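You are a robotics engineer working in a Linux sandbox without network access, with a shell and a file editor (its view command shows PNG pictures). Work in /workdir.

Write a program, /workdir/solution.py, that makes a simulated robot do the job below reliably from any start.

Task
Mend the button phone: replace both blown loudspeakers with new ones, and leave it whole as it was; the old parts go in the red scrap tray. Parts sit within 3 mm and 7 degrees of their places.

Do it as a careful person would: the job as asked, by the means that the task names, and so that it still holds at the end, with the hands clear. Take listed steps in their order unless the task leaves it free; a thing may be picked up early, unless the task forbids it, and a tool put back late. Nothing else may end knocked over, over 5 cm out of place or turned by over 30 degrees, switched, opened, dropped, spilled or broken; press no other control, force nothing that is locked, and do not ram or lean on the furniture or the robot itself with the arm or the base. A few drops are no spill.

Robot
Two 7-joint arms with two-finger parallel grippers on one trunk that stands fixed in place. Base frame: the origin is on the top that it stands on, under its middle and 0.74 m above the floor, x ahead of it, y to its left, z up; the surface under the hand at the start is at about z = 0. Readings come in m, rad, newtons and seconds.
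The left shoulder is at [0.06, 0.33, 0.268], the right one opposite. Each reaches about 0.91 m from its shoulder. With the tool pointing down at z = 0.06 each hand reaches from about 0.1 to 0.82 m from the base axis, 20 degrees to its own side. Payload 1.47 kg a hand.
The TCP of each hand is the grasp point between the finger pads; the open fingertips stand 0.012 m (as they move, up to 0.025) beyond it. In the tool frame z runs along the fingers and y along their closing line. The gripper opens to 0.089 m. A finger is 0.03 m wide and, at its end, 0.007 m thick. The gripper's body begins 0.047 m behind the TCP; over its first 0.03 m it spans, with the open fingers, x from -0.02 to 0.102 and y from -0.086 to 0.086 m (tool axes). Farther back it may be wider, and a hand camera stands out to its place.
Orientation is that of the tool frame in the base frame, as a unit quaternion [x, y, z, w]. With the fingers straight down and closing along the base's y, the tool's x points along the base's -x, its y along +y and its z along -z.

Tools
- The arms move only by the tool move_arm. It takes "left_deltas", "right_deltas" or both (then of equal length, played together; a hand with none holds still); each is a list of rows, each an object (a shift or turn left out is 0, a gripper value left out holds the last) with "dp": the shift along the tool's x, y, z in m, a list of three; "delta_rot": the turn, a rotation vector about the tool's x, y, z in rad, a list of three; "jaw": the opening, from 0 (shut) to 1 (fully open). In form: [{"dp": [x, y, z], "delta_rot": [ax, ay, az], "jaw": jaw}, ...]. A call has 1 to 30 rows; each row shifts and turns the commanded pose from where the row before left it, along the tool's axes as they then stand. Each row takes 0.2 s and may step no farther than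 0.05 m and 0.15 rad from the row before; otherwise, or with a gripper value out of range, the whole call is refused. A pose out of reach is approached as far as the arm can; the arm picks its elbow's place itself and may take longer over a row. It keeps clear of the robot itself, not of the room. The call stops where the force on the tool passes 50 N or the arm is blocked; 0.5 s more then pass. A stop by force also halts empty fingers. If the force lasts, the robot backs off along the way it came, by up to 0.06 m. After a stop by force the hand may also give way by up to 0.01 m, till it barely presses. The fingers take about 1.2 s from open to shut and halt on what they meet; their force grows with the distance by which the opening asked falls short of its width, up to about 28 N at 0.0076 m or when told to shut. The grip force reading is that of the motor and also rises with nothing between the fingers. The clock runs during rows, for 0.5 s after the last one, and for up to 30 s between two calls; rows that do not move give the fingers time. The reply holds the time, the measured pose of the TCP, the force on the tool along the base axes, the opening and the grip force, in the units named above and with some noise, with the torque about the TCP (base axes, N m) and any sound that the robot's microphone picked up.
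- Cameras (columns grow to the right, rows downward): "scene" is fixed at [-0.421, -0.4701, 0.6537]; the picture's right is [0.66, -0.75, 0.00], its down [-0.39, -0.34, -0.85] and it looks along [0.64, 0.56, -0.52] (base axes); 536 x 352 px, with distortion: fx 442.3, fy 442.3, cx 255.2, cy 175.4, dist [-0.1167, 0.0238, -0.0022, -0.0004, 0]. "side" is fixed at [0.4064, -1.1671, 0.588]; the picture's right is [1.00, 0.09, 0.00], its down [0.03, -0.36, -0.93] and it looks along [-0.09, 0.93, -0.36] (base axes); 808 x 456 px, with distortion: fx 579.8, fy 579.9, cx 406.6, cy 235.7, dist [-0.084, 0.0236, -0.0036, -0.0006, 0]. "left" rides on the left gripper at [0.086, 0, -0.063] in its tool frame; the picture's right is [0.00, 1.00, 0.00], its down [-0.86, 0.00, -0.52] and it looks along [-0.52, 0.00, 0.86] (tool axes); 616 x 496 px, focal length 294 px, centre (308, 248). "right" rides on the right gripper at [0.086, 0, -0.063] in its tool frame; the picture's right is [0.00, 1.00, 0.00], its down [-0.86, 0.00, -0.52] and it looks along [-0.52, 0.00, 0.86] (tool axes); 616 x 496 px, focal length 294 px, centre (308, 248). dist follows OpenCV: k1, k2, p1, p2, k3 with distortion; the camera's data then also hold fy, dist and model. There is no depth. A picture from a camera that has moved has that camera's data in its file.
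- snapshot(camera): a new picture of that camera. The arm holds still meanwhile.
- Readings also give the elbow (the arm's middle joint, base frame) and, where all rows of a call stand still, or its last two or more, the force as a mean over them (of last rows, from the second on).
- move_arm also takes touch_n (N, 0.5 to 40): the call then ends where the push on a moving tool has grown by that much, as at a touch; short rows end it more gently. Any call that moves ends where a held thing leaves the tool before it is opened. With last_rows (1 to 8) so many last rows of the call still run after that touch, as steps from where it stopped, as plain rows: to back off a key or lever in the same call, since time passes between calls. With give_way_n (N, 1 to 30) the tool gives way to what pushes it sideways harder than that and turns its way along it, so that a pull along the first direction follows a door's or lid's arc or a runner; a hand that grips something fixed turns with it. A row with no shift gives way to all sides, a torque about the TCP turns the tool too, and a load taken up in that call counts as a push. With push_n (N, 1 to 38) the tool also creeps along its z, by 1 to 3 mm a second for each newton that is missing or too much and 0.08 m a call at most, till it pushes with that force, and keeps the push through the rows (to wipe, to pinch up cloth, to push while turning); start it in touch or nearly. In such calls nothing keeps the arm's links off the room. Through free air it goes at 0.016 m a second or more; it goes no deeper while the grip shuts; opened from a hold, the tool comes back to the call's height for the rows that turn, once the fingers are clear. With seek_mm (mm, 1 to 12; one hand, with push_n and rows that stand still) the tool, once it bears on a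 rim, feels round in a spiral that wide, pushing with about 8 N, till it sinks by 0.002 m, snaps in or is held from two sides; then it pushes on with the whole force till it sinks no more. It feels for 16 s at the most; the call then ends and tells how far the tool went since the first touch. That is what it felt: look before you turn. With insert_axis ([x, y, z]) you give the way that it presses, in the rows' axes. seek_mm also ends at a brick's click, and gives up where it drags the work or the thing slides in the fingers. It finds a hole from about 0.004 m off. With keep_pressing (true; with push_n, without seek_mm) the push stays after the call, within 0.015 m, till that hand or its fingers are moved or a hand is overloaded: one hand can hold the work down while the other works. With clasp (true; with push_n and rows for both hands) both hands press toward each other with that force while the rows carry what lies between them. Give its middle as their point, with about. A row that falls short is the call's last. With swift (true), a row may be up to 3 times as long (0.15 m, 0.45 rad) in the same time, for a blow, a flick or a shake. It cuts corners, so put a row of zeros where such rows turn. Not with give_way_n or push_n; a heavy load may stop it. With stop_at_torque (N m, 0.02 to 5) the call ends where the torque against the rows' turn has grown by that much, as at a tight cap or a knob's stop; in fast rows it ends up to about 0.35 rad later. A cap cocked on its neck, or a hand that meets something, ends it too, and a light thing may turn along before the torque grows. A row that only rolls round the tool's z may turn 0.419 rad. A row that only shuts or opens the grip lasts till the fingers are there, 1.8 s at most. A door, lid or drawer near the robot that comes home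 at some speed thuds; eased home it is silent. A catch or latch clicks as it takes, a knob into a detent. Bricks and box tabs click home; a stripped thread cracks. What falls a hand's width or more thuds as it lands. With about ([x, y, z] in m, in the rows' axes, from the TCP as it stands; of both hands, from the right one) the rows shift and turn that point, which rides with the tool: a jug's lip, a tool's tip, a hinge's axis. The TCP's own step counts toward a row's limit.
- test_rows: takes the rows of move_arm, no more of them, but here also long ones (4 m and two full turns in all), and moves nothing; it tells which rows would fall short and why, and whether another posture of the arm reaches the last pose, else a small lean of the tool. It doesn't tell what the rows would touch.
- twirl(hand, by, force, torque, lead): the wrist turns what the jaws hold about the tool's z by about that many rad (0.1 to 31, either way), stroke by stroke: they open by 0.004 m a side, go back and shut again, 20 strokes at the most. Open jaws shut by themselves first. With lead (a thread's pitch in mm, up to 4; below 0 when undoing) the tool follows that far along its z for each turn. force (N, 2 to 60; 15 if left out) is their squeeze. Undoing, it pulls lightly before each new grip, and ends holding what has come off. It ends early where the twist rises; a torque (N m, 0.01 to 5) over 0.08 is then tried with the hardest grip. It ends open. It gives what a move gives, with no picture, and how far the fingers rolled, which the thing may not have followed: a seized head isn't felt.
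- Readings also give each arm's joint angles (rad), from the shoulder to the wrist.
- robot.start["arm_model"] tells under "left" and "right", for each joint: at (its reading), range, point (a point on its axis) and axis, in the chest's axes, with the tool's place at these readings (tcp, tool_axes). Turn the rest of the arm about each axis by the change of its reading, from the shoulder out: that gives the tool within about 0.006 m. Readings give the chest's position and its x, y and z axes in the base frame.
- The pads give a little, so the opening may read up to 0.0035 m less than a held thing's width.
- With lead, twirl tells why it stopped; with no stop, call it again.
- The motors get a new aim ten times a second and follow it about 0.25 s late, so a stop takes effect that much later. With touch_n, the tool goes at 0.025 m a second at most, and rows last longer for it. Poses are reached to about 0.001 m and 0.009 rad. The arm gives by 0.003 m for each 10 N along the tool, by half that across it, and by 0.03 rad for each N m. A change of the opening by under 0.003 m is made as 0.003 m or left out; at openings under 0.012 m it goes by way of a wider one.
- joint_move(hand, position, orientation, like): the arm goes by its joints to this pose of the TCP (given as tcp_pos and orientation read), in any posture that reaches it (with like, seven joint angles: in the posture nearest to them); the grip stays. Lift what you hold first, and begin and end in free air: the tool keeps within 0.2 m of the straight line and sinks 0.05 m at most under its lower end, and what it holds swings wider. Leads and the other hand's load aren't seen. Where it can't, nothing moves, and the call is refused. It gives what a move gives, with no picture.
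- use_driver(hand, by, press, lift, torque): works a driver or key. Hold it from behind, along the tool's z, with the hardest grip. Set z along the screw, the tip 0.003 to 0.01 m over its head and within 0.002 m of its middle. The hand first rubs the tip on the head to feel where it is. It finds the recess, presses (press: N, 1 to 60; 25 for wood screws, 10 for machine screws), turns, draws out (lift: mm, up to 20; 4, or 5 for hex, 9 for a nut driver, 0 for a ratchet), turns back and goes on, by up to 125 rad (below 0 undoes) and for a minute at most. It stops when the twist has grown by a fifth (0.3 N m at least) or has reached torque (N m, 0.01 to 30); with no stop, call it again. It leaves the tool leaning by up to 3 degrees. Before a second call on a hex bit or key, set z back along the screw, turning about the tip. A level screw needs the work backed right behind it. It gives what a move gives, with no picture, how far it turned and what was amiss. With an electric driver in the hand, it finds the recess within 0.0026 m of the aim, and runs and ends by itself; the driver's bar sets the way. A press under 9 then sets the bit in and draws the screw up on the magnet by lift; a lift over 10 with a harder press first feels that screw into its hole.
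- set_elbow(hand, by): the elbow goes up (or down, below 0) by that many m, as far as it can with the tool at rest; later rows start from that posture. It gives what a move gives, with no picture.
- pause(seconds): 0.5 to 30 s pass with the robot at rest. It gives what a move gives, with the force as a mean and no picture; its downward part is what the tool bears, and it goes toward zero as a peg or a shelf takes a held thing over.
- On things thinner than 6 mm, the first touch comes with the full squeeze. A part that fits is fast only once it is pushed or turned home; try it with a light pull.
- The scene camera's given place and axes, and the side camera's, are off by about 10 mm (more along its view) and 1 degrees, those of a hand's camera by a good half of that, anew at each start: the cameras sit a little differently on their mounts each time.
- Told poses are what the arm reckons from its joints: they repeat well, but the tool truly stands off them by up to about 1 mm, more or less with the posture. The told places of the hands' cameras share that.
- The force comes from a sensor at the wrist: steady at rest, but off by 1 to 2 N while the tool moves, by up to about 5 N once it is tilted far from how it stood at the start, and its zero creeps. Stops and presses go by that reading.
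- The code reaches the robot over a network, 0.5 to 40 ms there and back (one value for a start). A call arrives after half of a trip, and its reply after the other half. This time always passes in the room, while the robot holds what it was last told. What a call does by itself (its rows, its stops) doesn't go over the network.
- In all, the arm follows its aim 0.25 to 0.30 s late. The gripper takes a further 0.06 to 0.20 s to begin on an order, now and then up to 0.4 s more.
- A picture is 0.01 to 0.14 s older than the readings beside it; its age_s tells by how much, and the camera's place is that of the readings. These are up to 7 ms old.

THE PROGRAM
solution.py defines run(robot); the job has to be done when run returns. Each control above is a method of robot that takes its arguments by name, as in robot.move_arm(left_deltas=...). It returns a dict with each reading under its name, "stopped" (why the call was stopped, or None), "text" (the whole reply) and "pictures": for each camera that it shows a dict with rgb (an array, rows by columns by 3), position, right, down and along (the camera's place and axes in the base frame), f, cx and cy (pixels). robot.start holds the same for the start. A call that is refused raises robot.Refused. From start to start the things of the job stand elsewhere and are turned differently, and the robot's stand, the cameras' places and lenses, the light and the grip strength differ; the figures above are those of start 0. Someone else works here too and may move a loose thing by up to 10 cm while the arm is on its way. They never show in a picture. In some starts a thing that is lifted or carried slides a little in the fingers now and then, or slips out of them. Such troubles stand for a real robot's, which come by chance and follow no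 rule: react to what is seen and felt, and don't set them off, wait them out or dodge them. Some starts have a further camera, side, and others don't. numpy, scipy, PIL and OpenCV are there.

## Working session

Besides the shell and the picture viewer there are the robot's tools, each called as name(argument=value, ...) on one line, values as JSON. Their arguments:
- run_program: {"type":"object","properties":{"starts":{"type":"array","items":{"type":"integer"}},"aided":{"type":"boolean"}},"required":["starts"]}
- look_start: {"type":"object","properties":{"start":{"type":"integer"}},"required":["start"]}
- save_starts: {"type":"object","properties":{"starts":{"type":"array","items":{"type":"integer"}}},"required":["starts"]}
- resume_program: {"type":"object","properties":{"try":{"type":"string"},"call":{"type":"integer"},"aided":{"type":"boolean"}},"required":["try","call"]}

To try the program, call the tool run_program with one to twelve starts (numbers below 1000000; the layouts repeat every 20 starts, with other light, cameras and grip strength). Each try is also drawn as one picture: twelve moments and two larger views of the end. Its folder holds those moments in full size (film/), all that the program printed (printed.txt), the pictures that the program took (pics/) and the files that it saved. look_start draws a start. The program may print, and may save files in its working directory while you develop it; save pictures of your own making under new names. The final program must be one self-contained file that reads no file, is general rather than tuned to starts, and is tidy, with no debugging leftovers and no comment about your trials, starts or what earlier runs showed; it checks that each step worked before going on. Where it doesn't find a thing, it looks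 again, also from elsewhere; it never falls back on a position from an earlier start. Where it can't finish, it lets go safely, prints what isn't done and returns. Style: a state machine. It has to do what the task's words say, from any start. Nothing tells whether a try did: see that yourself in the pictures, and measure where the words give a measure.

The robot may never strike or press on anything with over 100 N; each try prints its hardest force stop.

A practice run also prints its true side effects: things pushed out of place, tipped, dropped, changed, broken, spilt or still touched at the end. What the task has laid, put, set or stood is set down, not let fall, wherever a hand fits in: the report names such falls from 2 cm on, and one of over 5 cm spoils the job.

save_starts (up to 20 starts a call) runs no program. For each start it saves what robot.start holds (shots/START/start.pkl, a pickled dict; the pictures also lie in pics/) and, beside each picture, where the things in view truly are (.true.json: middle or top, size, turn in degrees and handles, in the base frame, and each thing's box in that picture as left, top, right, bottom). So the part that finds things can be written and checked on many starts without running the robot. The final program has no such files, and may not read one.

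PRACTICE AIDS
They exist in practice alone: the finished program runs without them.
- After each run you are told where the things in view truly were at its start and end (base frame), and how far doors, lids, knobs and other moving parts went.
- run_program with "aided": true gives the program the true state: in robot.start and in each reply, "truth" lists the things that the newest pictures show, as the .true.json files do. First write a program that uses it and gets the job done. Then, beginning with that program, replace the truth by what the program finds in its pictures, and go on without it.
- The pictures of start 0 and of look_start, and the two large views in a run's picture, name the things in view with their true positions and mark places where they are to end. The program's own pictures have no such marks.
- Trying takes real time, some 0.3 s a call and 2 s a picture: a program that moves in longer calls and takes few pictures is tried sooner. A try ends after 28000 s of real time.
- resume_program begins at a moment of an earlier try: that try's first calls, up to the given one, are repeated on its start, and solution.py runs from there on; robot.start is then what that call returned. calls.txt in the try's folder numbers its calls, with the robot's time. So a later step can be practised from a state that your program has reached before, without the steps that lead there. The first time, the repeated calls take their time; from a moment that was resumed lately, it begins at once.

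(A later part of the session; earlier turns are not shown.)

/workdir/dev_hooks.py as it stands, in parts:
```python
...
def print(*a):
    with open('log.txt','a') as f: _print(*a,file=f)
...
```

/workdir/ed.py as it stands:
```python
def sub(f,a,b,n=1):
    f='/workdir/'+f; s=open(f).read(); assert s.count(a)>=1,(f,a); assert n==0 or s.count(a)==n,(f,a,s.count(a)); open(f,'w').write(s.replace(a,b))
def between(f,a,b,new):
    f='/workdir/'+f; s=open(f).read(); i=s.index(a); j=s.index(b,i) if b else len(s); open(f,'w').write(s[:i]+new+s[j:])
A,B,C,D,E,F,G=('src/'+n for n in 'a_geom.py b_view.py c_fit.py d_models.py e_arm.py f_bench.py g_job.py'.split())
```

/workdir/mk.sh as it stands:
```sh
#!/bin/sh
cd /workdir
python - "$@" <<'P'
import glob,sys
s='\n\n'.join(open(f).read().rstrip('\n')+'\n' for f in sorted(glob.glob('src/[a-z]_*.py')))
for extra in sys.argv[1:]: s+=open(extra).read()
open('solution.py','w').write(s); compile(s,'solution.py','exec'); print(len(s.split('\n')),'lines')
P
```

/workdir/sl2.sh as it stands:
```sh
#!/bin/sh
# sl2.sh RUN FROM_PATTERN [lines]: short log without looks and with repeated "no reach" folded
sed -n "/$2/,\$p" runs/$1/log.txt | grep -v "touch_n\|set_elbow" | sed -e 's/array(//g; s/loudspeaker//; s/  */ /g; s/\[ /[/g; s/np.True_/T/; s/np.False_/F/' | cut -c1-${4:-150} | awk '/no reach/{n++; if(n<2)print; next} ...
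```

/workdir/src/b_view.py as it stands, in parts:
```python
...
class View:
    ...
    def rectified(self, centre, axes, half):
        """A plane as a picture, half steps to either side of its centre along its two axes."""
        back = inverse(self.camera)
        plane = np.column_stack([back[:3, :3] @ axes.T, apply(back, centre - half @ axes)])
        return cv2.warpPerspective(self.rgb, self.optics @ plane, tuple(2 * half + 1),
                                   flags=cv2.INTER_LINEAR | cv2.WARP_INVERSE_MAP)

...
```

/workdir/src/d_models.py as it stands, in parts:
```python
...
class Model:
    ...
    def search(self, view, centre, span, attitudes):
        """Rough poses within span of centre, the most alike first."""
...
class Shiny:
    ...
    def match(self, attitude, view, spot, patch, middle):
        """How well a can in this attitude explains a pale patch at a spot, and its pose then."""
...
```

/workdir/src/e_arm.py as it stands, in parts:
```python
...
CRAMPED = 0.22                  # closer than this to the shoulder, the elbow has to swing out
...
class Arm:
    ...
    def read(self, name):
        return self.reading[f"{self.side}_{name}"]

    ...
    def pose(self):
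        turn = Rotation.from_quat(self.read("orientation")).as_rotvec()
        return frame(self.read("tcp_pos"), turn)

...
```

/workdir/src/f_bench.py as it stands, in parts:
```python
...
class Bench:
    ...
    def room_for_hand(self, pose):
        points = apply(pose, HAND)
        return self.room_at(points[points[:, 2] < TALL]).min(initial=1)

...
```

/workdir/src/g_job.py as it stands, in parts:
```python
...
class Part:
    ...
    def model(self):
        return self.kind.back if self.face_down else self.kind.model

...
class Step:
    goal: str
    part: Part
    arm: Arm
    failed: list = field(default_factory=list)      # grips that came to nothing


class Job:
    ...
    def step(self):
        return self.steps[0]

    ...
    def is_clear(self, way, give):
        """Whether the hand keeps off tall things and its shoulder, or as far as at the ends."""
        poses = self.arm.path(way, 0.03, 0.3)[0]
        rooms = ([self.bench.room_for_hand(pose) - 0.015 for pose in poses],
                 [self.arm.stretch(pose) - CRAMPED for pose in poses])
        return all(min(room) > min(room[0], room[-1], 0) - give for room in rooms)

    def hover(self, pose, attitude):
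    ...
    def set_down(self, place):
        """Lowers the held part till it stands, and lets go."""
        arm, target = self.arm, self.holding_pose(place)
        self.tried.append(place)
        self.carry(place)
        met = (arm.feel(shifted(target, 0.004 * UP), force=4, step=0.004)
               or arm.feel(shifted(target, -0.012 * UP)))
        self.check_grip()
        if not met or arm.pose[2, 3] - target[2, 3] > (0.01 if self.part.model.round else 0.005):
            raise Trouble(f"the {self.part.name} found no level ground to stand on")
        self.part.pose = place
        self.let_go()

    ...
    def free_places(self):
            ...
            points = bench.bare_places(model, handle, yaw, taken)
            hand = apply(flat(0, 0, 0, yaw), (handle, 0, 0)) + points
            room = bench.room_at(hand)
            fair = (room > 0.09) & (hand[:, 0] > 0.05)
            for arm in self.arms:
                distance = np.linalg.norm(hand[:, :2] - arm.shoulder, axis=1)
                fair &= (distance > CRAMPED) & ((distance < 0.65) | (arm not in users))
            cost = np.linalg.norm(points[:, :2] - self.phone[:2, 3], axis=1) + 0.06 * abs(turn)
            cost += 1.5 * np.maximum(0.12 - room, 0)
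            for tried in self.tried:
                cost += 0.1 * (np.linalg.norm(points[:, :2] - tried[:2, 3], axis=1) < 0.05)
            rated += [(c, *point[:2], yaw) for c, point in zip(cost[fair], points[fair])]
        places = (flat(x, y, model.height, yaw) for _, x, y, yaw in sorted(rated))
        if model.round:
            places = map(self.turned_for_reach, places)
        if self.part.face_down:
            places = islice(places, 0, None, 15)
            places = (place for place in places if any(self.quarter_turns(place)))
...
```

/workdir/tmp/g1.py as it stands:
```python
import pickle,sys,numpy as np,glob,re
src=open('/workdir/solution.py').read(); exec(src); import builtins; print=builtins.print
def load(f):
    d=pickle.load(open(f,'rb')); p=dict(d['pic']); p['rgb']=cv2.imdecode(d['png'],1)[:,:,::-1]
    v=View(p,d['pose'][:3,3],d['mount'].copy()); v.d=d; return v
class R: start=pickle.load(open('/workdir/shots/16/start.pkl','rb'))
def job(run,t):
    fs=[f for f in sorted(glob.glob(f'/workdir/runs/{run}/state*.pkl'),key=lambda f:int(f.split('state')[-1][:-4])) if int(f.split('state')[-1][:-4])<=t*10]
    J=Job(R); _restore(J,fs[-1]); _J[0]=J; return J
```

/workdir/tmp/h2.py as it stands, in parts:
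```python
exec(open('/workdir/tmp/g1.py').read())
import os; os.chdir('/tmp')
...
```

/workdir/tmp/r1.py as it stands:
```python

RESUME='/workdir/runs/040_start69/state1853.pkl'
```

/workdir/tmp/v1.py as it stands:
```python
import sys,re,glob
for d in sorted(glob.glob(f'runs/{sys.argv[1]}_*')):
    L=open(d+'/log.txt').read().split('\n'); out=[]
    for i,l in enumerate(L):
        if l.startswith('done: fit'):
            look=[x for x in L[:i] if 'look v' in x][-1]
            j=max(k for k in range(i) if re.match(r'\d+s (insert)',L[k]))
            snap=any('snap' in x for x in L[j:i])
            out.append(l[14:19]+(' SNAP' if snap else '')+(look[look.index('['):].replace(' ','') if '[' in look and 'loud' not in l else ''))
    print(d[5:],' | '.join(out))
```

View /workdir/runs/045_start116/film.png

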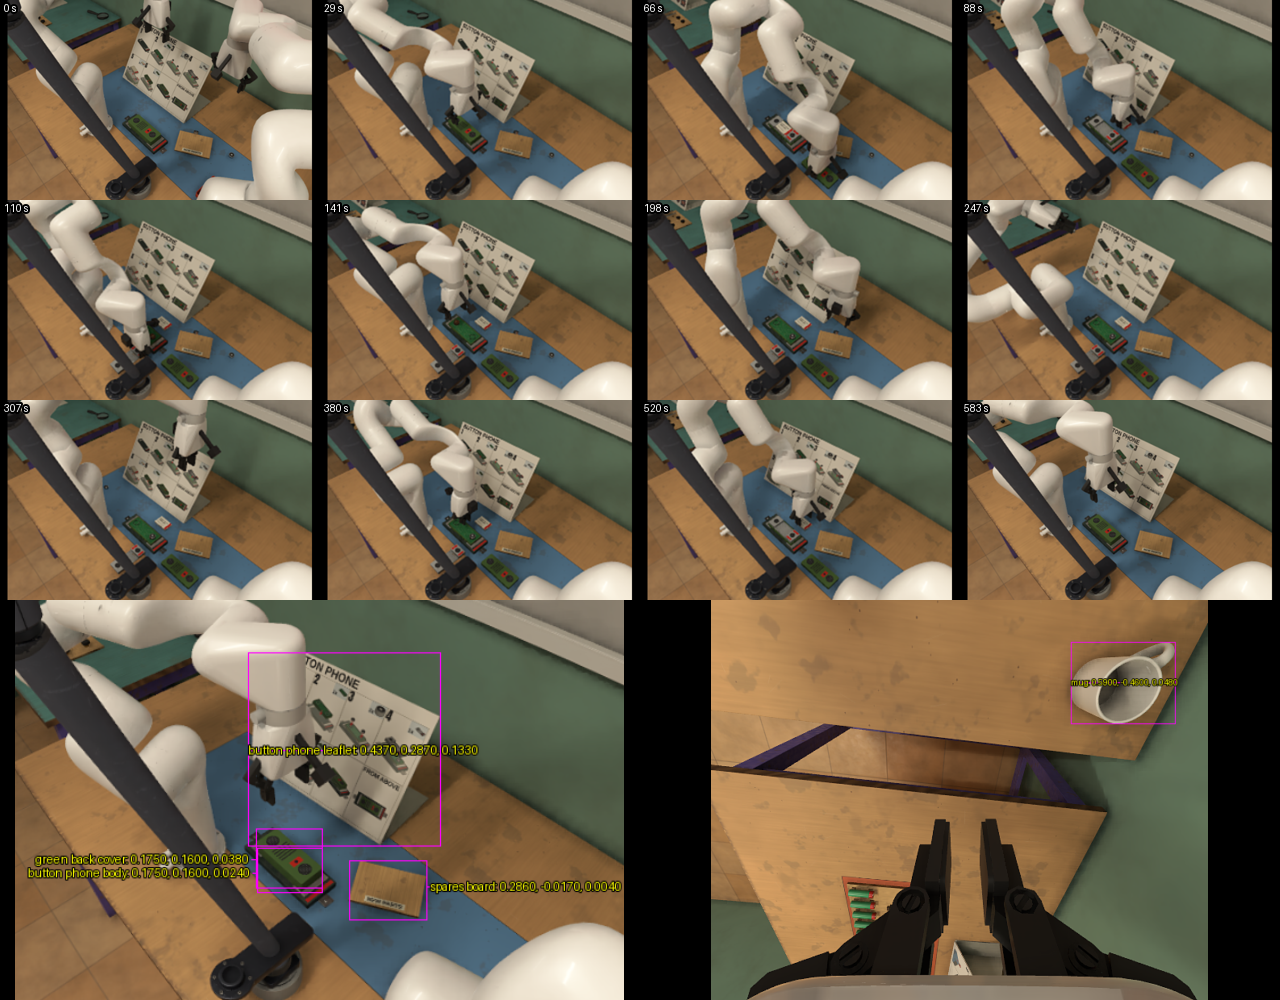

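```bash
cd /workdir && cat > tmp/h3.py <<'P'
exec(open('/workdir/tmp/g1.py').read())
import os; os.chdir('/tmp')
for d in sorted(glob.glob('/workdir/runs/039_*')+glob.glob('/workdir/runs/040_*')+glob.glob('/workdir/runs/045_*')):
    J=job(d.split('/')[-1],100); out=[]
    for f in sorted(glob.glob(d+'/v*.pkl')):
        v=pickle.load(open(f,'rb')); r=J.bench.room_for_hand(v['pose'])
        if r<-0.008: out.append((f[-7:-4],round(r*1e3),int(v['pose'][0,3]*1e3),int(v['pose'][1,3]*1e3)))
    print(d.split('/')[-1],str(out).replace(' ','').replace("'",''))
P
python tmp/h3.py
```

```text
039_start60 []
039_start61 []
039_start62 []
039_start64 []
039_start65 []
039_start66 []
040_start143 [(007,-32,256,-100),(008,-34,227,-109)]
040_start67 []
040_start68 [(026,-12,118,-24)]
040_start69 []
040_start70 [(029,-12,104,-63)]
040_start71 [(036,-23,401,21)]
040_start72 []
040_start74 []
040_start75 []
040_start77 []
040_start79 []
040_start93 []
045_start113 []
045_start116 [(021,-13,169,-234),(022,-11,169,-230),(028,-11,336,16),(032,-11,250,445),(043,-19,47,112),(052,-29,88,-51)]
045_start118 []
045_start163 [(007,-22,252,-106),(008,-26,224,-114)]
045_start176 [(021,-11,169,-232),(022,-11,169,-230),(026,-16,332,18),(031,-17,51,112)]
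045_start196 [(021,-13,168,-234),(022,-11,169,-230),(023,-18,338,12),(031,-19,46,112)]
045_start216 [(018,-11,166,-201),(021,-13,168,-233),(022,-11,169,-232),(023,-13,331,13),(031,-19,47,112)]
045_start98 []
```

```bash
cd /workdir && python - <<'P'
from ed import *
sub(G,'''        return all(min(room) > min(room[0], room[-1], 0) - give for room in rooms)
''','''        return min(rooms[0]) > -0.04 and all(min(room) > min(room[0], room[-1], 0) - give
                                             for room in rooms)
''')
sub(G,'"""Whether the hand keeps off tall things and its shoulder, or as far as at the ends."""','"""Whether the hand keeps off tall things and its shoulder about as well as at the ends."""')
sub(G,'''            cost += 1.5 * np.maximum(0.12 - room, 0)
''','''            halfway = (hand[:, :2] + self.phone[:2, 3]) / 2 - self.main.shoulder
            cost += 2 * np.maximum(CRAMPED - np.linalg.norm(halfway, axis=1), 0)
            cost += 1.5 * np.maximum(0.12 - room, 0)
''')
sub(G,'''    failed: list = field(default_factory=list)      # grips that came to nothing
''','''    failed: list = field(default_factory=list)      # grips that came to nothing
    stumbles: int = 0                               # places at which the part touched down too high
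''')
sub(G,'''        """Lowers the held part till it stands, and lets go."""
''','''        """Lowers the held part till it stands, and lets go.

        A part that touches down too high at several places hangs crooked, and is let settle.
        """
''')
sub(G,'''        if not met or arm.pose[2, 3] - target[2, 3] > (0.01 if self.part.model.round else 0.005):
''','''        leeway = (0.01 if self.part.model.round else 0.005) + 0.008 * self.step.stumbles
        if not met or arm.pose[2, 3] - target[2, 3] > leeway:
            self.step.stumbles += 1
''')
P
./mk.sh dev_hooks.py; grep -n "look v" runs/029_start43/log.txt | awk -F', ' '{t=$NF; sub(/\)\]/,"",t); if (t+0>15) print}' | cut -c1-90 | head -12
python - <<'P'
import glob,re
for f in sorted(glob.glob('/workdir/runs/*/log.txt')):
    part=None; out=[]
    for l in open(f):
        m=re.match(r'\d+s (\w+) (back cover|inner cover|battery|new|blown)',l)
        if m: st,part=m.groups()
        m=re.search(r'look v(\d+) \[\(\[(.*?)\], (\S+), (\d+)\)',l)
        if m and part in('back cover','inner cover','battery') and st in('locate','seek') and int(m.group(4))>8: out.append((m.group(1),part[:5],int(m.group(4))))
    if out: print(f.split('/')[3],out[:3],len(out))
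P
python - <<'P'
import pickle,cv2,numpy as np
ims=[cv2.imdecode(pickle.load(open(f'/workdir/runs/045_start98/v{n:03d}.pkl','rb'))['png'],1) for n in (16,17,18,22)]
cv2.imwrite('/workdir/tmp/a.png',cv2.resize(np.vstack([np.hstack(ims[:2]),np.hstack(ims[2:])]),None,fx=0.75,fy=0.75,interpolation=cv2.INTER_AREA))
P
```

```text
1922 lines
58:      look v017 [([0.064, -0.029, 0.025], 59.0, 57)]
61:      look v018 [([0.064, -0.029, 0.025], 59.0, 57)]
63:      look v019 [([0.064, -0.029, 0.025], 59.0, 57)]
65:      look v020 [([0.064, -0.029, 0.025], 59.0, 57)]
70:      look v021 [([0.064, -0.029, 0.025], 59.0, 57)]
73:      look v022 [([0.064, -0.029, 0.025], 59.0, 57)]
80:      look v023 [([0.082, -0.039, 0.007], 58.0, 180)]
83:      look v024 [([0.082, -0.039, 0.007], 58.0, 180)]
85:      look v025 [([0.082, -0.039, 0.007], 58.0, 180)]
87:      look v026 [([0.082, -0.039, 0.007], 58.0, 180)]
89:      look v027 [([0.082, -0.039, 0.007], 58.0, 180)]
91:      look v028 [([0.082, -0.039, 0.007], 58.0, 180)]
029_start43 [('017', 'inner', 57), ('018', 'inner', 57), ('019', 'inner', 57)] 56
030_start63 [('032', 'inner', 25)] 1
036_start116 [('015', 'batte', 156), ('016', 'batte', 156), ('017', 'batte', 156)] 9
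038_start10 [('015', 'batte', 180)] 1
038_start16 [('022', 'batte', 180), ('023', 'batte', 180), ('024', 'batte', 180)] 7
038_start3 [('014', 'batte', 180)] 1
045_start98 [('016', 'inner', 43), ('017', 'inner', 43), ('018', 'inner', 43)] 7
```

View /workdir/tmp/a.png

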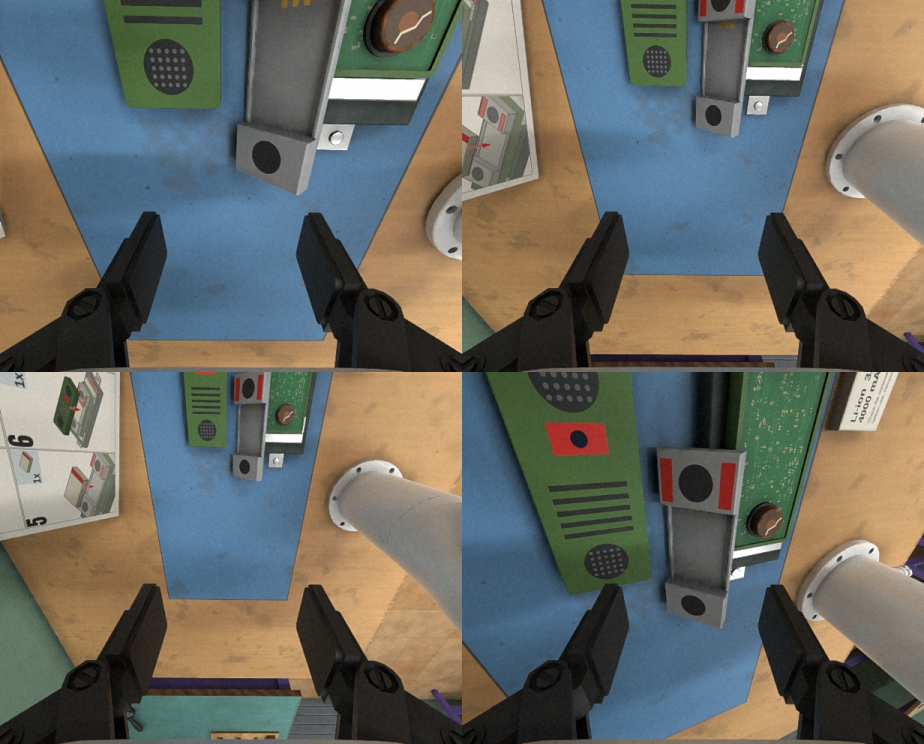

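```bash
cd /workdir && ls runs/045_start98/state*; grep -n " 9[78]\.[0-9] s" runs/045_start98/calls.txt; echo "
RESUME='/workdir/runs/045_start98/$(ls runs/045_start98 | grep state | tail -1)'" > tmp/r1.py && ./mk.sh dev_hooks.py tmp/r1.py
```

```text
runs/045_start98/state0656.pkl
runs/045_start98/state0860.pkl
80:80 97.3 s move_arm
81:81 98.1 s move_arm
82:82 98.1 s test_rows
1924 lines
```

resume_program(try="045_start98", call=81, aided=true)

```text
start 98: the program ran to its end; ended at 409 s after 210 calls; force stops 0; side effects: none; picture: runs/046_start98/film.png
truly, at the start (base frame, m): new loudspeaker middle [0.212, -0.064, 0.013], turned -59.0 degrees; new loudspeaker middle [0.047, 0.096, 0.005], turned 79.0 degrees; button phone body middle [0.225, 0.16, 0.024], turned -90.0 degrees; green back cover middle [0.225, 0.16, 0.038], turned -90.0 degrees; red scrap tray top [0.225, -0.225, 0.004], turned -90.0 degrees; spares board middle [0.247, -0.045, 0.004], turned -78.0 degrees; button phone leaflet middle [0.547, 0.143, 0.133], turned -104.0 degrees; red scrap tray middle [0.225, -0.225, 0.013], turned -90.0 degrees
truly, at the end (base frame, m): new loudspeaker middle [0.225, 0.11, 0.033], turned -57.0 degrees; button phone body middle [0.225, 0.16, 0.024], turned -90.0 degrees; green back cover middle [0.225, 0.16, 0.038], turned -90.0 degrees; blown loudspeaker middle [0.218, -0.232, 0.009], turned -89.0 degrees; blown loudspeaker middle [0.218, -0.192, 0.009], turned -90.0 degrees; red scrap tray top [0.225, -0.225, 0.004], turned -90.0 degrees; spares board middle [0.247, -0.045, 0.004], turned -78.0 degrees; button phone leaflet middle [0.547, 0.143, 0.133], turned -104.0 degrees; mug middle [0.64, -0.46, 0.048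], turned 50.0 degrees
real 646s; done 8; ['trouble: the left hand did not arrive', 'trouble: the fingers missed the inner cover', 'trouble: the inner cover found no level ground to stand on']
```

```bash
cd /workdir && ./sl2.sh 046_start98 . 42 130; python tmp/v1.py 046
```

```text
98s locate inner cover left
trouble: the left hand did not arrive
101s recover inner cover left
101s locate inner cover left
 look v001 [([0.273, 0.229, 0.022], -90.0, 43)]
 recognise None
103s seek inner cover left
 look v002 [([0.273, 0.229, 0.022], -90.0, 43)]
 recognise None
 look v003 [([0.273, 0.229, 0.022], -90.0, 43)]
 recognise None
 look v004 [([0.273, 0.229, 0.022], -90.0, 43)]
 recognise None
 look v005 [([0.273, 0.229, 0.022], -90.0, 43)]
 recognise None
 look v006 [([0.273, 0.229, 0.022], -90.0, 43)]
 recognise ([277.1, 230.1, 25.8, -42.4, 0.7, -90.4]), 'home', [-70.9, 51.8, -17.2, -42.4, 0.7, -0.4]))
 look v007 [([0.273, 0.229, 0.022], -90.0, 43)]
 recognise ([278.2, 229.1, 28.2, -42.7, -0. , -89.9]), '', '')
172s grip inner cover left
trouble: the fingers missed the inner cover
180s recover inner cover left
181s locate inner cover left
 look v008 [([0.27, 0.229, 0.023], -89.0, 46)]
 recognise ([276.1, 229.1, 28.8, -46.2, 0. , -89.1]), '', '')
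183s grip inner cover left
191s lay_aside inner cover left
 look v009 [([0.319, 0.34, 0.059], -90.0, 29)]
 look_at_grip [49. -0. -5.3 -0. 0.1 -0. ]
trouble: the inner cover found no level ground to stand on
200s recover inner cover left
201s lay_aside inner cover left
 look v010 [([0.372, 0.34, 0.059], -90.0, 29)]
 look_at_grip [49. -0. -5.3 -0. 0.1 -0. ]
 set_down [372. 340. 13.5 0. 0. -90. ]
done: lay aside the inner cover
212s locate blown left
 look v011 [([0.224, 0.209, 0.033], -89.0, 0), ([0.225, 0.111, 0.033], -90.0, 0)]
 recognise ([225.3, 110.3, 38.9, 0. , 0. , -90. ]), 'home', [0., 0., 0., 0., 0., -0.]))
215s grip blown left
221s scrap blown left
 look v012 [([0.206, -0.201, 0.051], -90.0, 0)]
046_start98 new l | new l | inner SNAP[([0.225,0.16,0.035],-90.0,0)] | batte[([0.226,0.16,0.036],-90.0,0)] | back  SNAP[([0.225,0.16,0.038],-90.0,0)]
```

```bash
cd /workdir && ./mk.sh dev_hooks.py; cp -r src old/src_047; awk 'length>100{print FILENAME":"FNR}' src/*.py
```

```text
1922 lines
```

run_program(starts=[116,236,256,183,203,138,133,80,81,82,84,85], aided=true)

```text
start 116: the program ran to its end; ended at 347 s after 276 calls; force stops 0; side effects: none; picture: runs/047_start116/film.png
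truly, at the start (base frame, m): new loudspeaker middle [0.333, 0.015, 0.01], turned -157.0 degrees; new loudspeaker middle [0.353, -0.153, 0.005], turned 105.0 degrees; button phone body middle [0.175, 0.16, 0.024], turned -90.0 degrees; green back cover middle [0.175, 0.16, 0.038], turned -90.0 degrees; red scrap tray top [0.175, -0.225, 0.004], turned -90.0 degrees; button phone leaflet middle [0.426, 0.297, 0.133], turned -89.0 degrees; spares board middle [0.286, -0.017, 0.004], turned -60.0 degrees; red scrap tray middle [0.175, -0.225, 0.013], turned -90.0 degrees
truly, at the end (base frame, m): new loudspeaker middle [0.175, 0.111, 0.033], turned 8.0 degrees; new loudspeaker middle [0.175, 0.209, 0.033], turned 101.0 degrees; button phone body middle [0.175, 0.16, 0.024], turned -90.0 degrees; green back cover middle [0.175, 0.16, 0.038], turned -90.0 degrees; red scrap tray top [0.175, -0.225, 0.004], turned -90.0 degrees; spares board middle [0.286, -0.017, 0.004], turned -60.0 degrees; button phone leaflet middle [0.426, 0.297, 0.133], turned -89.0 degrees; mug middle [0.59, -0.46, 0.048], turned 50.0 degrees
real 824s; done 11; ['trouble: the new loudspeaker sits badly between the fingers']

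start 236: the program ran to its end; ended at 342 s after 267 calls; force stops 0; side effects: none; picture: runs/047_start236/film.png
truly, at the start (base frame, m): new loudspeaker middle [0.333, 0.015, 0.01], turned -157.0 degrees; new loudspeaker middle [0.353, -0.153, 0.005], turned 105.0 degrees; button phone body middle [0.175, 0.16, 0.024], turned -90.0 degrees; green back cover middle [0.175, 0.16, 0.038], turned -90.0 degrees; red scrap tray top [0.175, -0.225, 0.004], turned -90.0 degrees; button phone leaflet middle [0.426, 0.297, 0.133], turned -89.0 degrees; spares board middle [0.286, -0.017, 0.004], turned -60.0 degrees
truly, at the end (base frame, m): new loudspeaker middle [0.175, 0.111, 0.033], turned 44.0 degrees; new loudspeaker middle [0.175, 0.209, 0.033], turned 99.0 degrees; button phone body middle [0.175, 0.16, 0.024], turned -90.0 degrees; green back cover middle [0.175, 0.16, 0.038], turned -90.0 degrees; blown loudspeaker middle [0.17, -0.23, 0.009], turned -90.0 degrees; blown loudspeaker middle [0.169, -0.193, 0.009], turned -89.0 degrees; red scrap tray top [0.175, -0.225, 0.004], turned -90.0 degrees; spares board middle [0.285, -0.017, 0.004], turned -60.0 degrees; button phone leaflet middle [0.426, 0.297, 0.133], turned -89.0 degrees; mug middle [0.59, -0.46, 0.048], turned 50.0 degrees
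real 836s; done 11; ['trouble: the new loudspeaker sits badly between the fingers']

start 256: the program ran to its end; ended at 361 s after 284 calls; force stops 0; side effects: none; picture: runs/047_start256/film.png
truly, at the start (base frame, m): new loudspeaker middle [0.333, 0.015, 0.01], turned -157.0 degrees; new loudspeaker middle [0.353, -0.153, 0.005], turned 105.0 degrees; button phone body middle [0.175, 0.16, 0.024], turned -90.0 degrees; green back cover middle [0.175, 0.16, 0.038], turned -90.0 degrees; red scrap tray top [0.175, -0.225, 0.004], turned -90.0 degrees; button phone leaflet middle [0.426, 0.297, 0.133], turned -89.0 degrees; spares board middle [0.286, -0.017, 0.004], turned -60.0 degrees; red scrap tray middle [0.175, -0.225, 0.013], turned -90.0 degrees
truly, at the end (base frame, m): new loudspeaker middle [0.175, 0.112, 0.033], turned -96.0 degrees; new loudspeaker middle [0.175, 0.208, 0.033], turned 101.0 degrees; button phone body middle [0.175, 0.16, 0.024], turned -90.0 degrees; green back cover middle [0.175, 0.16, 0.038], turned -90.0 degrees; blown loudspeaker middle [0.166, -0.229, 0.009], turned -89.0 degrees; blown loudspeaker middle [0.169, -0.193, 0.009], turned -90.0 degrees; red scrap tray top [0.175, -0.225, 0.004], turned -90.0 degrees; spares board middle [0.281, -0.02, 0.004], turned -59.0 degrees; button phone leaflet middle [0.426, 0.297, 0.133], turned -89.0 degrees; mug middle [0.59, -0.46, 0.048], turned 50.0 degrees
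real 863s; done 11; ['trouble: stopped in row 3 (left hand): the held thing left the tool; the commanded pose is']

start 183: the program ran to its end; ended at 376 s after 283 calls; force stops 0; side effects: none; picture: runs/047_start183/film.png
truly, at the start (base frame, m): new loudspeaker middle [0.119, -0.209, 0.005], turned 42.0 degrees; new loudspeaker middle [0.332, -0.394, 0.005], turned -124.0 degrees; button phone body middle [0.223, -0.117, 0.024], turned -45.0 degrees; green back cover middle [0.223, -0.117, 0.038], turned -45.0 degrees; red scrap tray top [0.495, -0.389, 0.004], turned -45.0 degrees; button phone leaflet middle [0.413, -0.024, 0.133], turned -42.0 degrees; red scrap tray middle [0.495, -0.389, 0.013], turned -45.0 degrees; spares board middle [0.378, -0.272, 0.004], turned -45.0 degrees
truly, at the end (base frame, m): new loudspeaker middle [0.257, -0.151, 0.033], turned -124.0 degrees; new loudspeaker middle [0.188, -0.082, 0.033], turned 114.0 degrees; button phone body middle [0.223, -0.117, 0.024], turned -45.0 degrees; green back cover middle [0.223, -0.117, 0.038], turned -45.0 degrees; blown loudspeaker middle [0.494, -0.398, 0.009], turned 134.0 degrees; blown loudspeaker middle [0.468, -0.372, 0.009], turned -45.0 degrees; red scrap tray top [0.495, -0.389, 0.004], turned -45.0 degrees; button phone leaflet middle [0.413, -0.024, 0.133], turned -42.0 degrees; spares board middle [0.378, -0.272, 0.004], turned -45.0 degrees
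real 928s; done 11; ['trouble: the new loudspeaker sits badly between the fingers']

start 203: the program ran to its end; ended at 369 s after 284 calls; force stops 0; side effects: none; picture: runs/047_start203/film.png
truly, at the start (base frame, m): new loudspeaker middle [0.119, -0.209, 0.005], turned 42.0 degrees; new loudspeaker middle [0.332, -0.394, 0.005], turned -124.0 degrees; button phone body middle [0.223, -0.117, 0.024], turned -45.0 degrees; green back cover middle [0.223, -0.117, 0.038], turned -45.0 degrees; red scrap tray top [0.495, -0.389, 0.004], turned -45.0 degrees; button phone leaflet middle [0.413, -0.024, 0.133], turned -42.0 degrees; red scrap tray middle [0.495, -0.389, 0.013], turned -45.0 degrees; spares board middle [0.378, -0.272, 0.004], turned -45.0 degrees
truly, at the end (base frame, m): new loudspeaker middle [0.257, -0.152, 0.033], turned -126.0 degrees; new loudspeaker middle [0.188, -0.082, 0.033], turned 115.0 degrees; button phone body middle [0.223, -0.117, 0.024], turned -45.0 degrees; green back cover middle [0.223, -0.117, 0.038], turned -45.0 degrees; blown loudspeaker middle [0.494, -0.398, 0.009], turned 135.0 degrees; blown loudspeaker middle [0.467, -0.373, 0.009], turned -45.0 degrees; red scrap tray top [0.495, -0.389, 0.004], turned -45.0 degrees; button phone leaflet middle [0.413, -0.024, 0.133], turned -42.0 degrees; spares board middle [0.378, -0.272, 0.004], turned -45.0 degrees
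real 868s; done 11; ['trouble: the new loudspeaker sits badly between the fingers']

start 138: the program ran to its end; ended at 305 s after 242 calls; force stops 0; side effects: none; picture: runs/047_start138/film.png
truly, at the start (base frame, m): new loudspeaker middle [0.212, -0.064, 0.013], turned -59.0 degrees; new loudspeaker middle [0.047, 0.096, 0.005], turned 79.0 degrees; button phone body middle [0.225, 0.16, 0.024], turned -90.0 degrees; green back cover middle [0.225, 0.16, 0.038], turned -90.0 degrees; red scrap tray top [0.225, -0.225, 0.004], turned -90.0 degrees; button phone leaflet middle [0.547, 0.143, 0.133], turned -104.0 degrees; spares board middle [0.247, -0.045, 0.004], turned -78.0 degrees; red scrap tray middle [0.225, -0.225, 0.013], turned -90.0 degrees
truly, at the end (base frame, m): new loudspeaker middle [0.225, 0.111, 0.033], turned -76.0 degrees; new loudspeaker middle [0.225, 0.209, 0.033], turned -51.0 degrees; button phone body middle [0.225, 0.16, 0.024], turned -90.0 degrees; green back cover middle [0.225, 0.16, 0.038], turned -90.0 degrees; blown loudspeaker middle [0.216, -0.231, 0.009], turned -91.0 degrees; blown loudspeaker middle [0.218, -0.195, 0.009], turned -91.0 degrees; red scrap tray top [0.225, -0.225, 0.004], turned -90.0 degrees; spares board middle [0.247, -0.045, 0.004], turned -78.0 degrees; button phone leaflet middle [0.547, 0.143, 0.133], turned -104.0 degrees; mug middle [0.64, -0.46, 0.048], turned 50.0 degrees
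real 716s; done 10; []

start 133: the program ran to its end; ended at 318 s after 273 calls; force stops 0; side effects: none; picture: runs/047_start133/film.png
truly, at the start (base frame, m): new loudspeaker middle [0.391, -0.107, 0.005], turned 121.0 degrees; new loudspeaker middle [0.308, 0.01, 0.005], turned 41.0 degrees; button phone body middle [0.225, 0.11, 0.024], turned -90.0 degrees; green back cover middle [0.225, 0.11, 0.038], turned -90.0 degrees; red scrap tray top [0.225, -0.275, 0.004], turned -90.0 degrees; button phone leaflet middle [0.501, 0.225, 0.133], turned -79.0 degrees; spares board middle [0.225, -0.11, 0.004], turned -90.0 degrees; red scrap tray middle [0.225, -0.275, 0.013], turned -90.0 degrees
truly, at the end (base frame, m): new loudspeaker middle [0.225, 0.061, 0.033], turned 100.0 degrees; new loudspeaker middle [0.225, 0.159, 0.033], turned 33.0 degrees; button phone body middle [0.225, 0.11, 0.024], turned -90.0 degrees; green back cover middle [0.225, 0.11, 0.038], turned -90.0 degrees; blown loudspeaker middle [0.219, -0.282, 0.009], turned -89.0 degrees; blown loudspeaker middle [0.218, -0.244, 0.009], turned -89.0 degrees; red scrap tray top [0.225, -0.275, 0.004], turned -90.0 degrees; spares board middle [0.225, -0.11, 0.004], turned -90.0 degrees; button phone leaflet middle [0.501, 0.225, 0.133], turned -79.0 degrees; mug middle [0.64, -0.51, 0.048], turned 50.0 degrees
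real 738s; done 14; ['trouble: the back cover found no level ground to stand on', 'trouble: stopped in row 1 (left hand): the held thing left the tool; the commanded pose is', 'trouble: stopped in row 5 (left hand): the held thing left the tool; the commanded pose is']

start 80: the program ran to its end; ended at 304 s after 258 calls; force stops 0; side effects: none; picture: runs/047_start80/film.png
truly, at the start (base frame, m): new loudspeaker middle [0.397, 0.078, 0.005], turned 174.0 degrees; button phone body middle [0.275, 0.16, 0.024], turned -90.0 degrees; green back cover middle [0.275, 0.16, 0.038], turned -90.0 degrees; red scrap tray top [0.275, -0.225, 0.004], turned -90.0 degrees; button phone leaflet middle [0.638, 0.102, 0.133], turned -96.0 degrees; spares board middle [0.275, -0.06, 0.004], turned -90.0 degrees; red scrap tray middle [0.275, -0.225, 0.013], turned -90.0 degrees
truly, at the end (base frame, m): new loudspeaker middle [0.275, 0.209, 0.033], turned 171.0 degrees; button phone body middle [0.275, 0.16, 0.024], turned -90.0 degrees; green back cover middle [0.275, 0.16, 0.038], turned -90.0 degrees; blown loudspeaker middle [0.267, -0.238, 0.009], turned -90.0 degrees; blown loudspeaker middle [0.269, -0.2, 0.009], turned -90.0 degrees; red scrap tray top [0.275, -0.225, 0.004], turned -90.0 degrees; spares board middle [0.275, -0.06, 0.004], turned -90.0 degrees; button phone leaflet middle [0.638, 0.102, 0.133], turned -96.0 degrees; mug middle [0.69, -0.46, 0.048], turned 50.0 degrees
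real 701s; done 10; ['trouble: the fingers missed the new loudspeaker']

start 81: the program ran to its end; ended at 302 s after 235 calls; force stops 0; side effects: none; picture: runs/047_start81/film.png
truly, at the start (base frame, m): new loudspeaker middle [0.368, 0.085, 0.005], turned 137.0 degrees; new loudspeaker middle [0.327, -0.031, 0.013], turned 176.0 degrees; button phone body middle [0.275, 0.16, 0.024], turned -90.0 degrees; green back cover middle [0.275, 0.16, 0.038], turned -90.0 degrees; red scrap tray top [0.275, -0.225, 0.004], turned -90.0 degrees; button phone leaflet middle [0.525, 0.102, 0.133], turned -94.0 degrees; spares board middle [0.273, -0.059, 0.004], turned -105.0 degrees; red scrap tray middle [0.275, -0.225, 0.013], turned -90.0 degrees
truly, at the end (base frame, m): new loudspeaker middle [0.275, 0.208, 0.033], turned -132.0 degrees; new loudspeaker middle [0.275, 0.111, 0.033], turned -87.0 degrees; button phone body middle [0.275, 0.16, 0.024], turned -90.0 degrees; green back cover middle [0.275, 0.16, 0.038], turned -90.0 degrees; blown loudspeaker middle [0.269, -0.232, 0.009], turned -90.0 degrees; blown loudspeaker middle [0.269, -0.193, 0.009], turned -91.0 degrees; red scrap tray top [0.275, -0.225, 0.004], turned -90.0 degrees; button phone leaflet middle [0.525, 0.102, 0.133], turned -94.0 degrees; spares board middle [0.273, -0.059, 0.004], turned -105.0 degrees
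real 710s; done 10; []

start 82: the program ran to its end; ended at 360 s after 284 calls; force stops 0; side effects: none; picture: runs/047_start82/film.png
truly, at the start (base frame, m): new loudspeaker middle [0.177, 0.205, 0.005], turned -161.0 degrees; new loudspeaker middle [0.337, 0.189, 0.005], turned -98.0 degrees; button phone body middle [0.275, 0.16, 0.024], turned -90.0 degrees; green back cover middle [0.275, 0.16, 0.038], turned -90.0 degrees; red scrap tray top [0.275, -0.225, 0.004], turned -90.0 degrees; button phone leaflet middle [0.507, 0.29, 0.133], turned -86.0 degrees; spares board middle [0.275, -0.06, 0.004], turned -90.0 degrees; red scrap tray middle [0.275, -0.225, 0.013], turned -90.0 degrees
truly, at the end (base frame, m): new loudspeaker middle [0.275, 0.111, 0.033], turned -86.0 degrees; new loudspeaker middle [0.274, 0.209, 0.033], turned -20.0 degrees; button phone body middle [0.275, 0.16, 0.024], turned -90.0 degrees; green back cover middle [0.275, 0.16, 0.038], turned -90.0 degrees; red scrap tray top [0.275, -0.225, 0.004], turned -90.0 degrees; button phone leaflet middle [0.507, 0.29, 0.133], turned -86.0 degrees; spares board middle [0.275, -0.06, 0.004], turned -90.0 degrees
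real 827s; done 11; ['trouble: stopped in row 7 (left hand): the held thing left the tool; the commanded pose is', 'trouble: the new loudspeaker sits badly between the fingers']

start 84: the program ran to its end; ended at 313 s after 239 calls; force stops 0; side effects: none; picture: runs/047_start84/film.png
truly, at the start (base frame, m): new loudspeaker middle [0.44, -0.016, 0.005], turned -156.0 degrees; new loudspeaker middle [0.207, -0.018, 0.013], turned -41.0 degrees; button phone body middle [0.275, 0.16, 0.024], turned -90.0 degrees; green back cover middle [0.275, 0.16, 0.038], turned -90.0 degrees; red scrap tray top [0.275, -0.225, 0.004], turned -90.0 degrees; button phone leaflet middle [0.547, 0.257, 0.133], turned -88.0 degrees; red scrap tray middle [0.275, -0.225, 0.013], turned -90.0 degrees; spares board middle [0.2, -0.068, 0.004], turned -82.0 degrees
truly, at the end (base frame, m): new loudspeaker middle [0.276, 0.209, 0.033], turned -154.0 degrees; new loudspeaker middle [0.275, 0.111, 0.033], turned -37.0 degrees; button phone body middle [0.275, 0.16, 0.024], turned -90.0 degrees; green back cover middle [0.275, 0.16, 0.038], turned -90.0 degrees; blown loudspeaker middle [0.268, -0.229, 0.009], turned -90.0 degrees; blown loudspeaker middle [0.268, -0.192, 0.009], turned -90.0 degrees; red scrap tray top [0.275, -0.225, 0.004], turned -90.0 degrees; button phone leaflet middle [0.547, 0.257, 0.133], turned -88.0 degrees; spares board middle [0.2, -0.068, 0.004], turned -82.0 degrees; mug middle [0.69, -0.46, 0.048], turned 50.0 degrees
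real 741s; done 10; []

start 85: the program ran to its end; ended at 331 s after 267 calls; force stops 0; side effects: none; picture: runs/047_start85/film.png
truly, at the start (base frame, m): new loudspeaker middle [0.403, 0.01, 0.011], turned -7.0 degrees; new loudspeaker middle [0.294, -0.106, 0.013], turned -173.0 degrees; button phone body middle [0.275, 0.16, 0.024], turned -90.0 degrees; green back cover middle [0.275, 0.16, 0.038], turned -90.0 degrees; red scrap tray top [0.275, -0.225, 0.004], turned -90.0 degrees; spares board middle [0.348, -0.052, 0.004], turned -105.0 degrees; button phone leaflet middle [0.644, 0.233, 0.133], turned -91.0 degrees; red scrap tray middle [0.275, -0.225, 0.013], turned -90.0 degrees
truly, at the end (base frame, m): new loudspeaker middle [0.275, 0.111, 0.033], turned -139.0 degrees; new loudspeaker middle [0.275, 0.208, 0.033], turned -120.0 degrees; button phone body middle [0.275, 0.16, 0.024], turned -90.0 degrees; green back cover middle [0.275, 0.16, 0.038], turned -90.0 degrees; blown loudspeaker middle [0.269, -0.233, 0.009], turned -90.0 degrees; red scrap tray top [0.275, -0.225, 0.004], turned -90.0 degrees; spares board middle [0.348, -0.052, 0.004], turned -105.0 degrees; button phone leaflet middle [0.644, 0.233, 0.133], turned -91.0 degrees
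real 762s; done 11; ['trouble: the new loudspeaker sits badly between the fingers']
```

```bash
cd /workdir && python tmp/v1.py 047 | sed -e 's/new l | //g' | cut -c1-170; grep -B6 -A4 "^trouble" runs/047_start133/log.txt | grep -v "set_elbow" | sed -e 's/array(//g; s/  */ /g; s/the commanded pose is now the measured one//' | cut -c1-150
```

```text
047_start116 inner SNAP[([0.175,0.16,0.035],-90.0,0)] | batte[([0.175,0.16,0.036],-91.0,0)] | back  SNAP[([0.175,0.16,0.038],-90.0,0)]
047_start133 inner SNAP[([0.225,0.11,0.035],-90.0,0)] | batte[([0.225,0.11,0.036],-90.0,0)] | back  SNAP[([0.225,0.11,0.038],-90.0,0)]
047_start138 inner SNAP[([0.225,0.16,0.035],-90.0,0)] | batte[([0.225,0.16,0.036],-90.0,0)] | back  SNAP[([0.225,0.16,0.038],-90.0,0)]
047_start183 inner SNAP[([0.223,-0.117,0.035],-45.0,0)] | batte[([0.223,-0.116,0.036],-45.0,0)] | back  SNAP[([0.223,-0.117,0.038],-45.0,0)]
047_start203 inner SNAP[([0.223,-0.117,0.035],-45.0,0)] | batte[([0.223,-0.116,0.036],-45.0,0)] | back  SNAP[([0.223,-0.117,0.038],-45.0,0)]
047_start236 inner SNAP[([0.175,0.16,0.035],-90.0,0)] | batte[([0.175,0.16,0.036],-91.0,0)] | back  SNAP[([0.175,0.16,0.038],-90.0,0)]
047_start256 inner SNAP[([0.175,0.16,0.035],-90.0,0)] | batte[([0.175,0.161,0.036],-90.0,0)] | back  SNAP[([0.175,0.16,0.038],-90.0,0)]
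047_start80 inner SNAP[([0.275,0.16,0.035],-90.0,0)] | batte[([0.275,0.161,0.036],-90.0,0)] | back  SNAP[([0.275,0.16,0.038],-90.0,0)]
047_start81 inner SNAP[([0.275,0.16,0.035],-90.0,0)] | batte[([0.275,0.161,0.036],-90.0,0)] | back  SNAP[([0.275,0.16,0.038],-90.0,0)]
047_start82 inner SNAP[([0.275,0.16,0.035],-90.0,0)] | batte[([0.275,0.16,0.036],-90.0,0)] | back  SNAP[([0.275,0.16,0.038],-90.0,0)]
047_start84 inner SNAP[([0.275,0.16,0.035],-90.0,0)] | batte[([0.275,0.16,0.036],-90.0,0)] | back  SNAP[([0.275,0.16,0.038],-90.0,0)]
047_start85 inner SNAP[([0.275,0.16,0.035],-90.0,0)] | batte[([0.275,0.161,0.036],-90.0,0)] | back  SNAP[([0.275,0.16,0.038],-90.0,0)]
 45.9 {'touch_n': 4} [225. 110.2 56.5] [-0.2, 0.2, 0.2] 0.0697
 49.1 ['heard: pop'] [225.1 109.7 73.1] [0.2, -0.3, -0.5] 0.058
50s lay_aside back cover left
 look v012 [([0.124, 0.116, 0.054], -90.0, 0)]
 look_at_grip [ -0. 0. -10.7 0. 0.1 -0.2]
 56.9 {'touch_n': 4} row 12 (left hand): touch [124.3 116. 31.3] [0.6, -0.5, 0.4] 0.058
trouble: the back cover found no level ground to stand on
57s recover back cover left
58s lay_aside back cover left
 look v013 [([0.124, 0.117, 0.05], -90.0, 0)]
 look_at_grip [ -0. 0. -15.5 0.2 0. -0.2]
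--
 detour [[225.3, 158.8, 108.1]), [205.1, 29.2, 108.1]), [120. , -68. , 108.1]), [120., -68., 90.])]
 look v030 [([0.12, -0.068, 0.007], -90.0, 0)]
 recognise ([120.4, -67.9, 14.1, -0.2, 0.1, -89.9]), '', '')
212s grip inner cover left
 215.9 {'touch_n': 4} [ 120.8 -116.5 28.4] [-0.2, -0.2, -0.4] 0.0624
 219.4 row 1 (left hand): the held thing left the tool;  [ 120.6 -116.5 47.9] [-0.1, -0.6, -0.5] 0.0297
trouble: stopped in row 1 (left hand): the held thing left the tool; 
219s recover inner cover left
220s locate inner cover left
 look v031 [([0.12, -0.068, 0.007], -90.0, 0)]
 recognise ([120. , -68.5, 14.1, 0. , 0.2, -90.5]), '', '')
--
257s locate battery left
 look v038 [([0.32, 0.096, 0.006], -90.0, 0)]
 recognise ([320.1, 95.3, 11.8, -0.4, 0.3, -90.3]), '', '')
259s grip battery left
 262.0 {'touch_n': 4} [319.8 95.5 28.3] [-0.1, -0.6, -0.5] 0.0549
 265.3 row 5 (left hand): the held thing left the tool;  [320. 95.1 43.5] [0.3, -0.6, -0.6] 0.0101
trouble: stopped in row 5 (left hand): the held thing left the tool; 
265s recover battery left
266s locate battery left
 look v039 [([0.32, 0.096, 0.006], -90.0, 0)]
 recognise ([319.9, 95.8, 11.6, 0.3, 0.2, -90.1]), '', '')
```

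```bash
cd /workdir && grep -A3 "s insert new" runs/047_start81/log.txt | grep look | head -2 | cut -c1-60; cat > tmp/h4.py <<'P'
exec(open('/workdir/tmp/g1.py').read())
ims=[]
for f in sorted(glob.glob('/workdir/runs/047_start81/v*.pkl')):
    v=load(f); d=v.d
    if d['part']=='new loudspeaker':
        p=d['pose']@d['in_hand'] if d['in_hand'] is not None else d['ppose']
        ims.append(v.rectified(p[:3,3],np.eye(3)[:2]*0.00018,np.array([100,100])))
cv2.imwrite('/workdir/tmp/a.png',np.hstack(ims[:6])[:,:,::-1]); print(len(ims))
P
python tmp/h4.py
```

```text
      look v024 [([0.368, 0.085, 0.005], 137.0, 0), ([0.275,
    look_at_grip [ -7.9   0.  -18.7   0.   -0.6   0. ]
6[ WARN:0@0.894] global loadsave.cpp:1063 imwrite_ Unsupported depth image for selected encoder is fallbacked to CV_8U.
```

View /workdir/tmp/a.png

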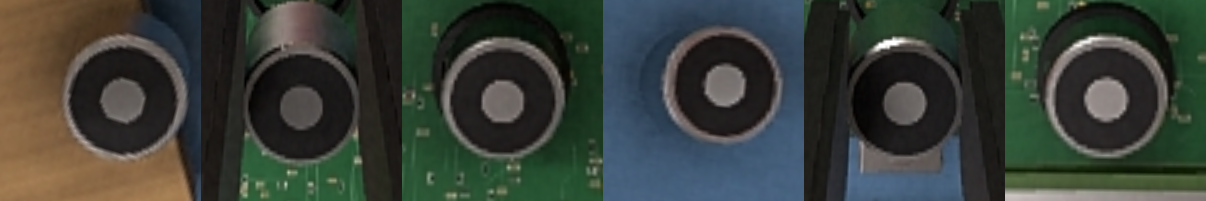

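```bash
cd /workdir && ./mk.sh && cp solution.py old/final_048.py && grep -n -i "truth\|pickle\|open(\|start [0-9]\|layout\|debug\|TODO" solution.py
```

```text
1814 lines
```

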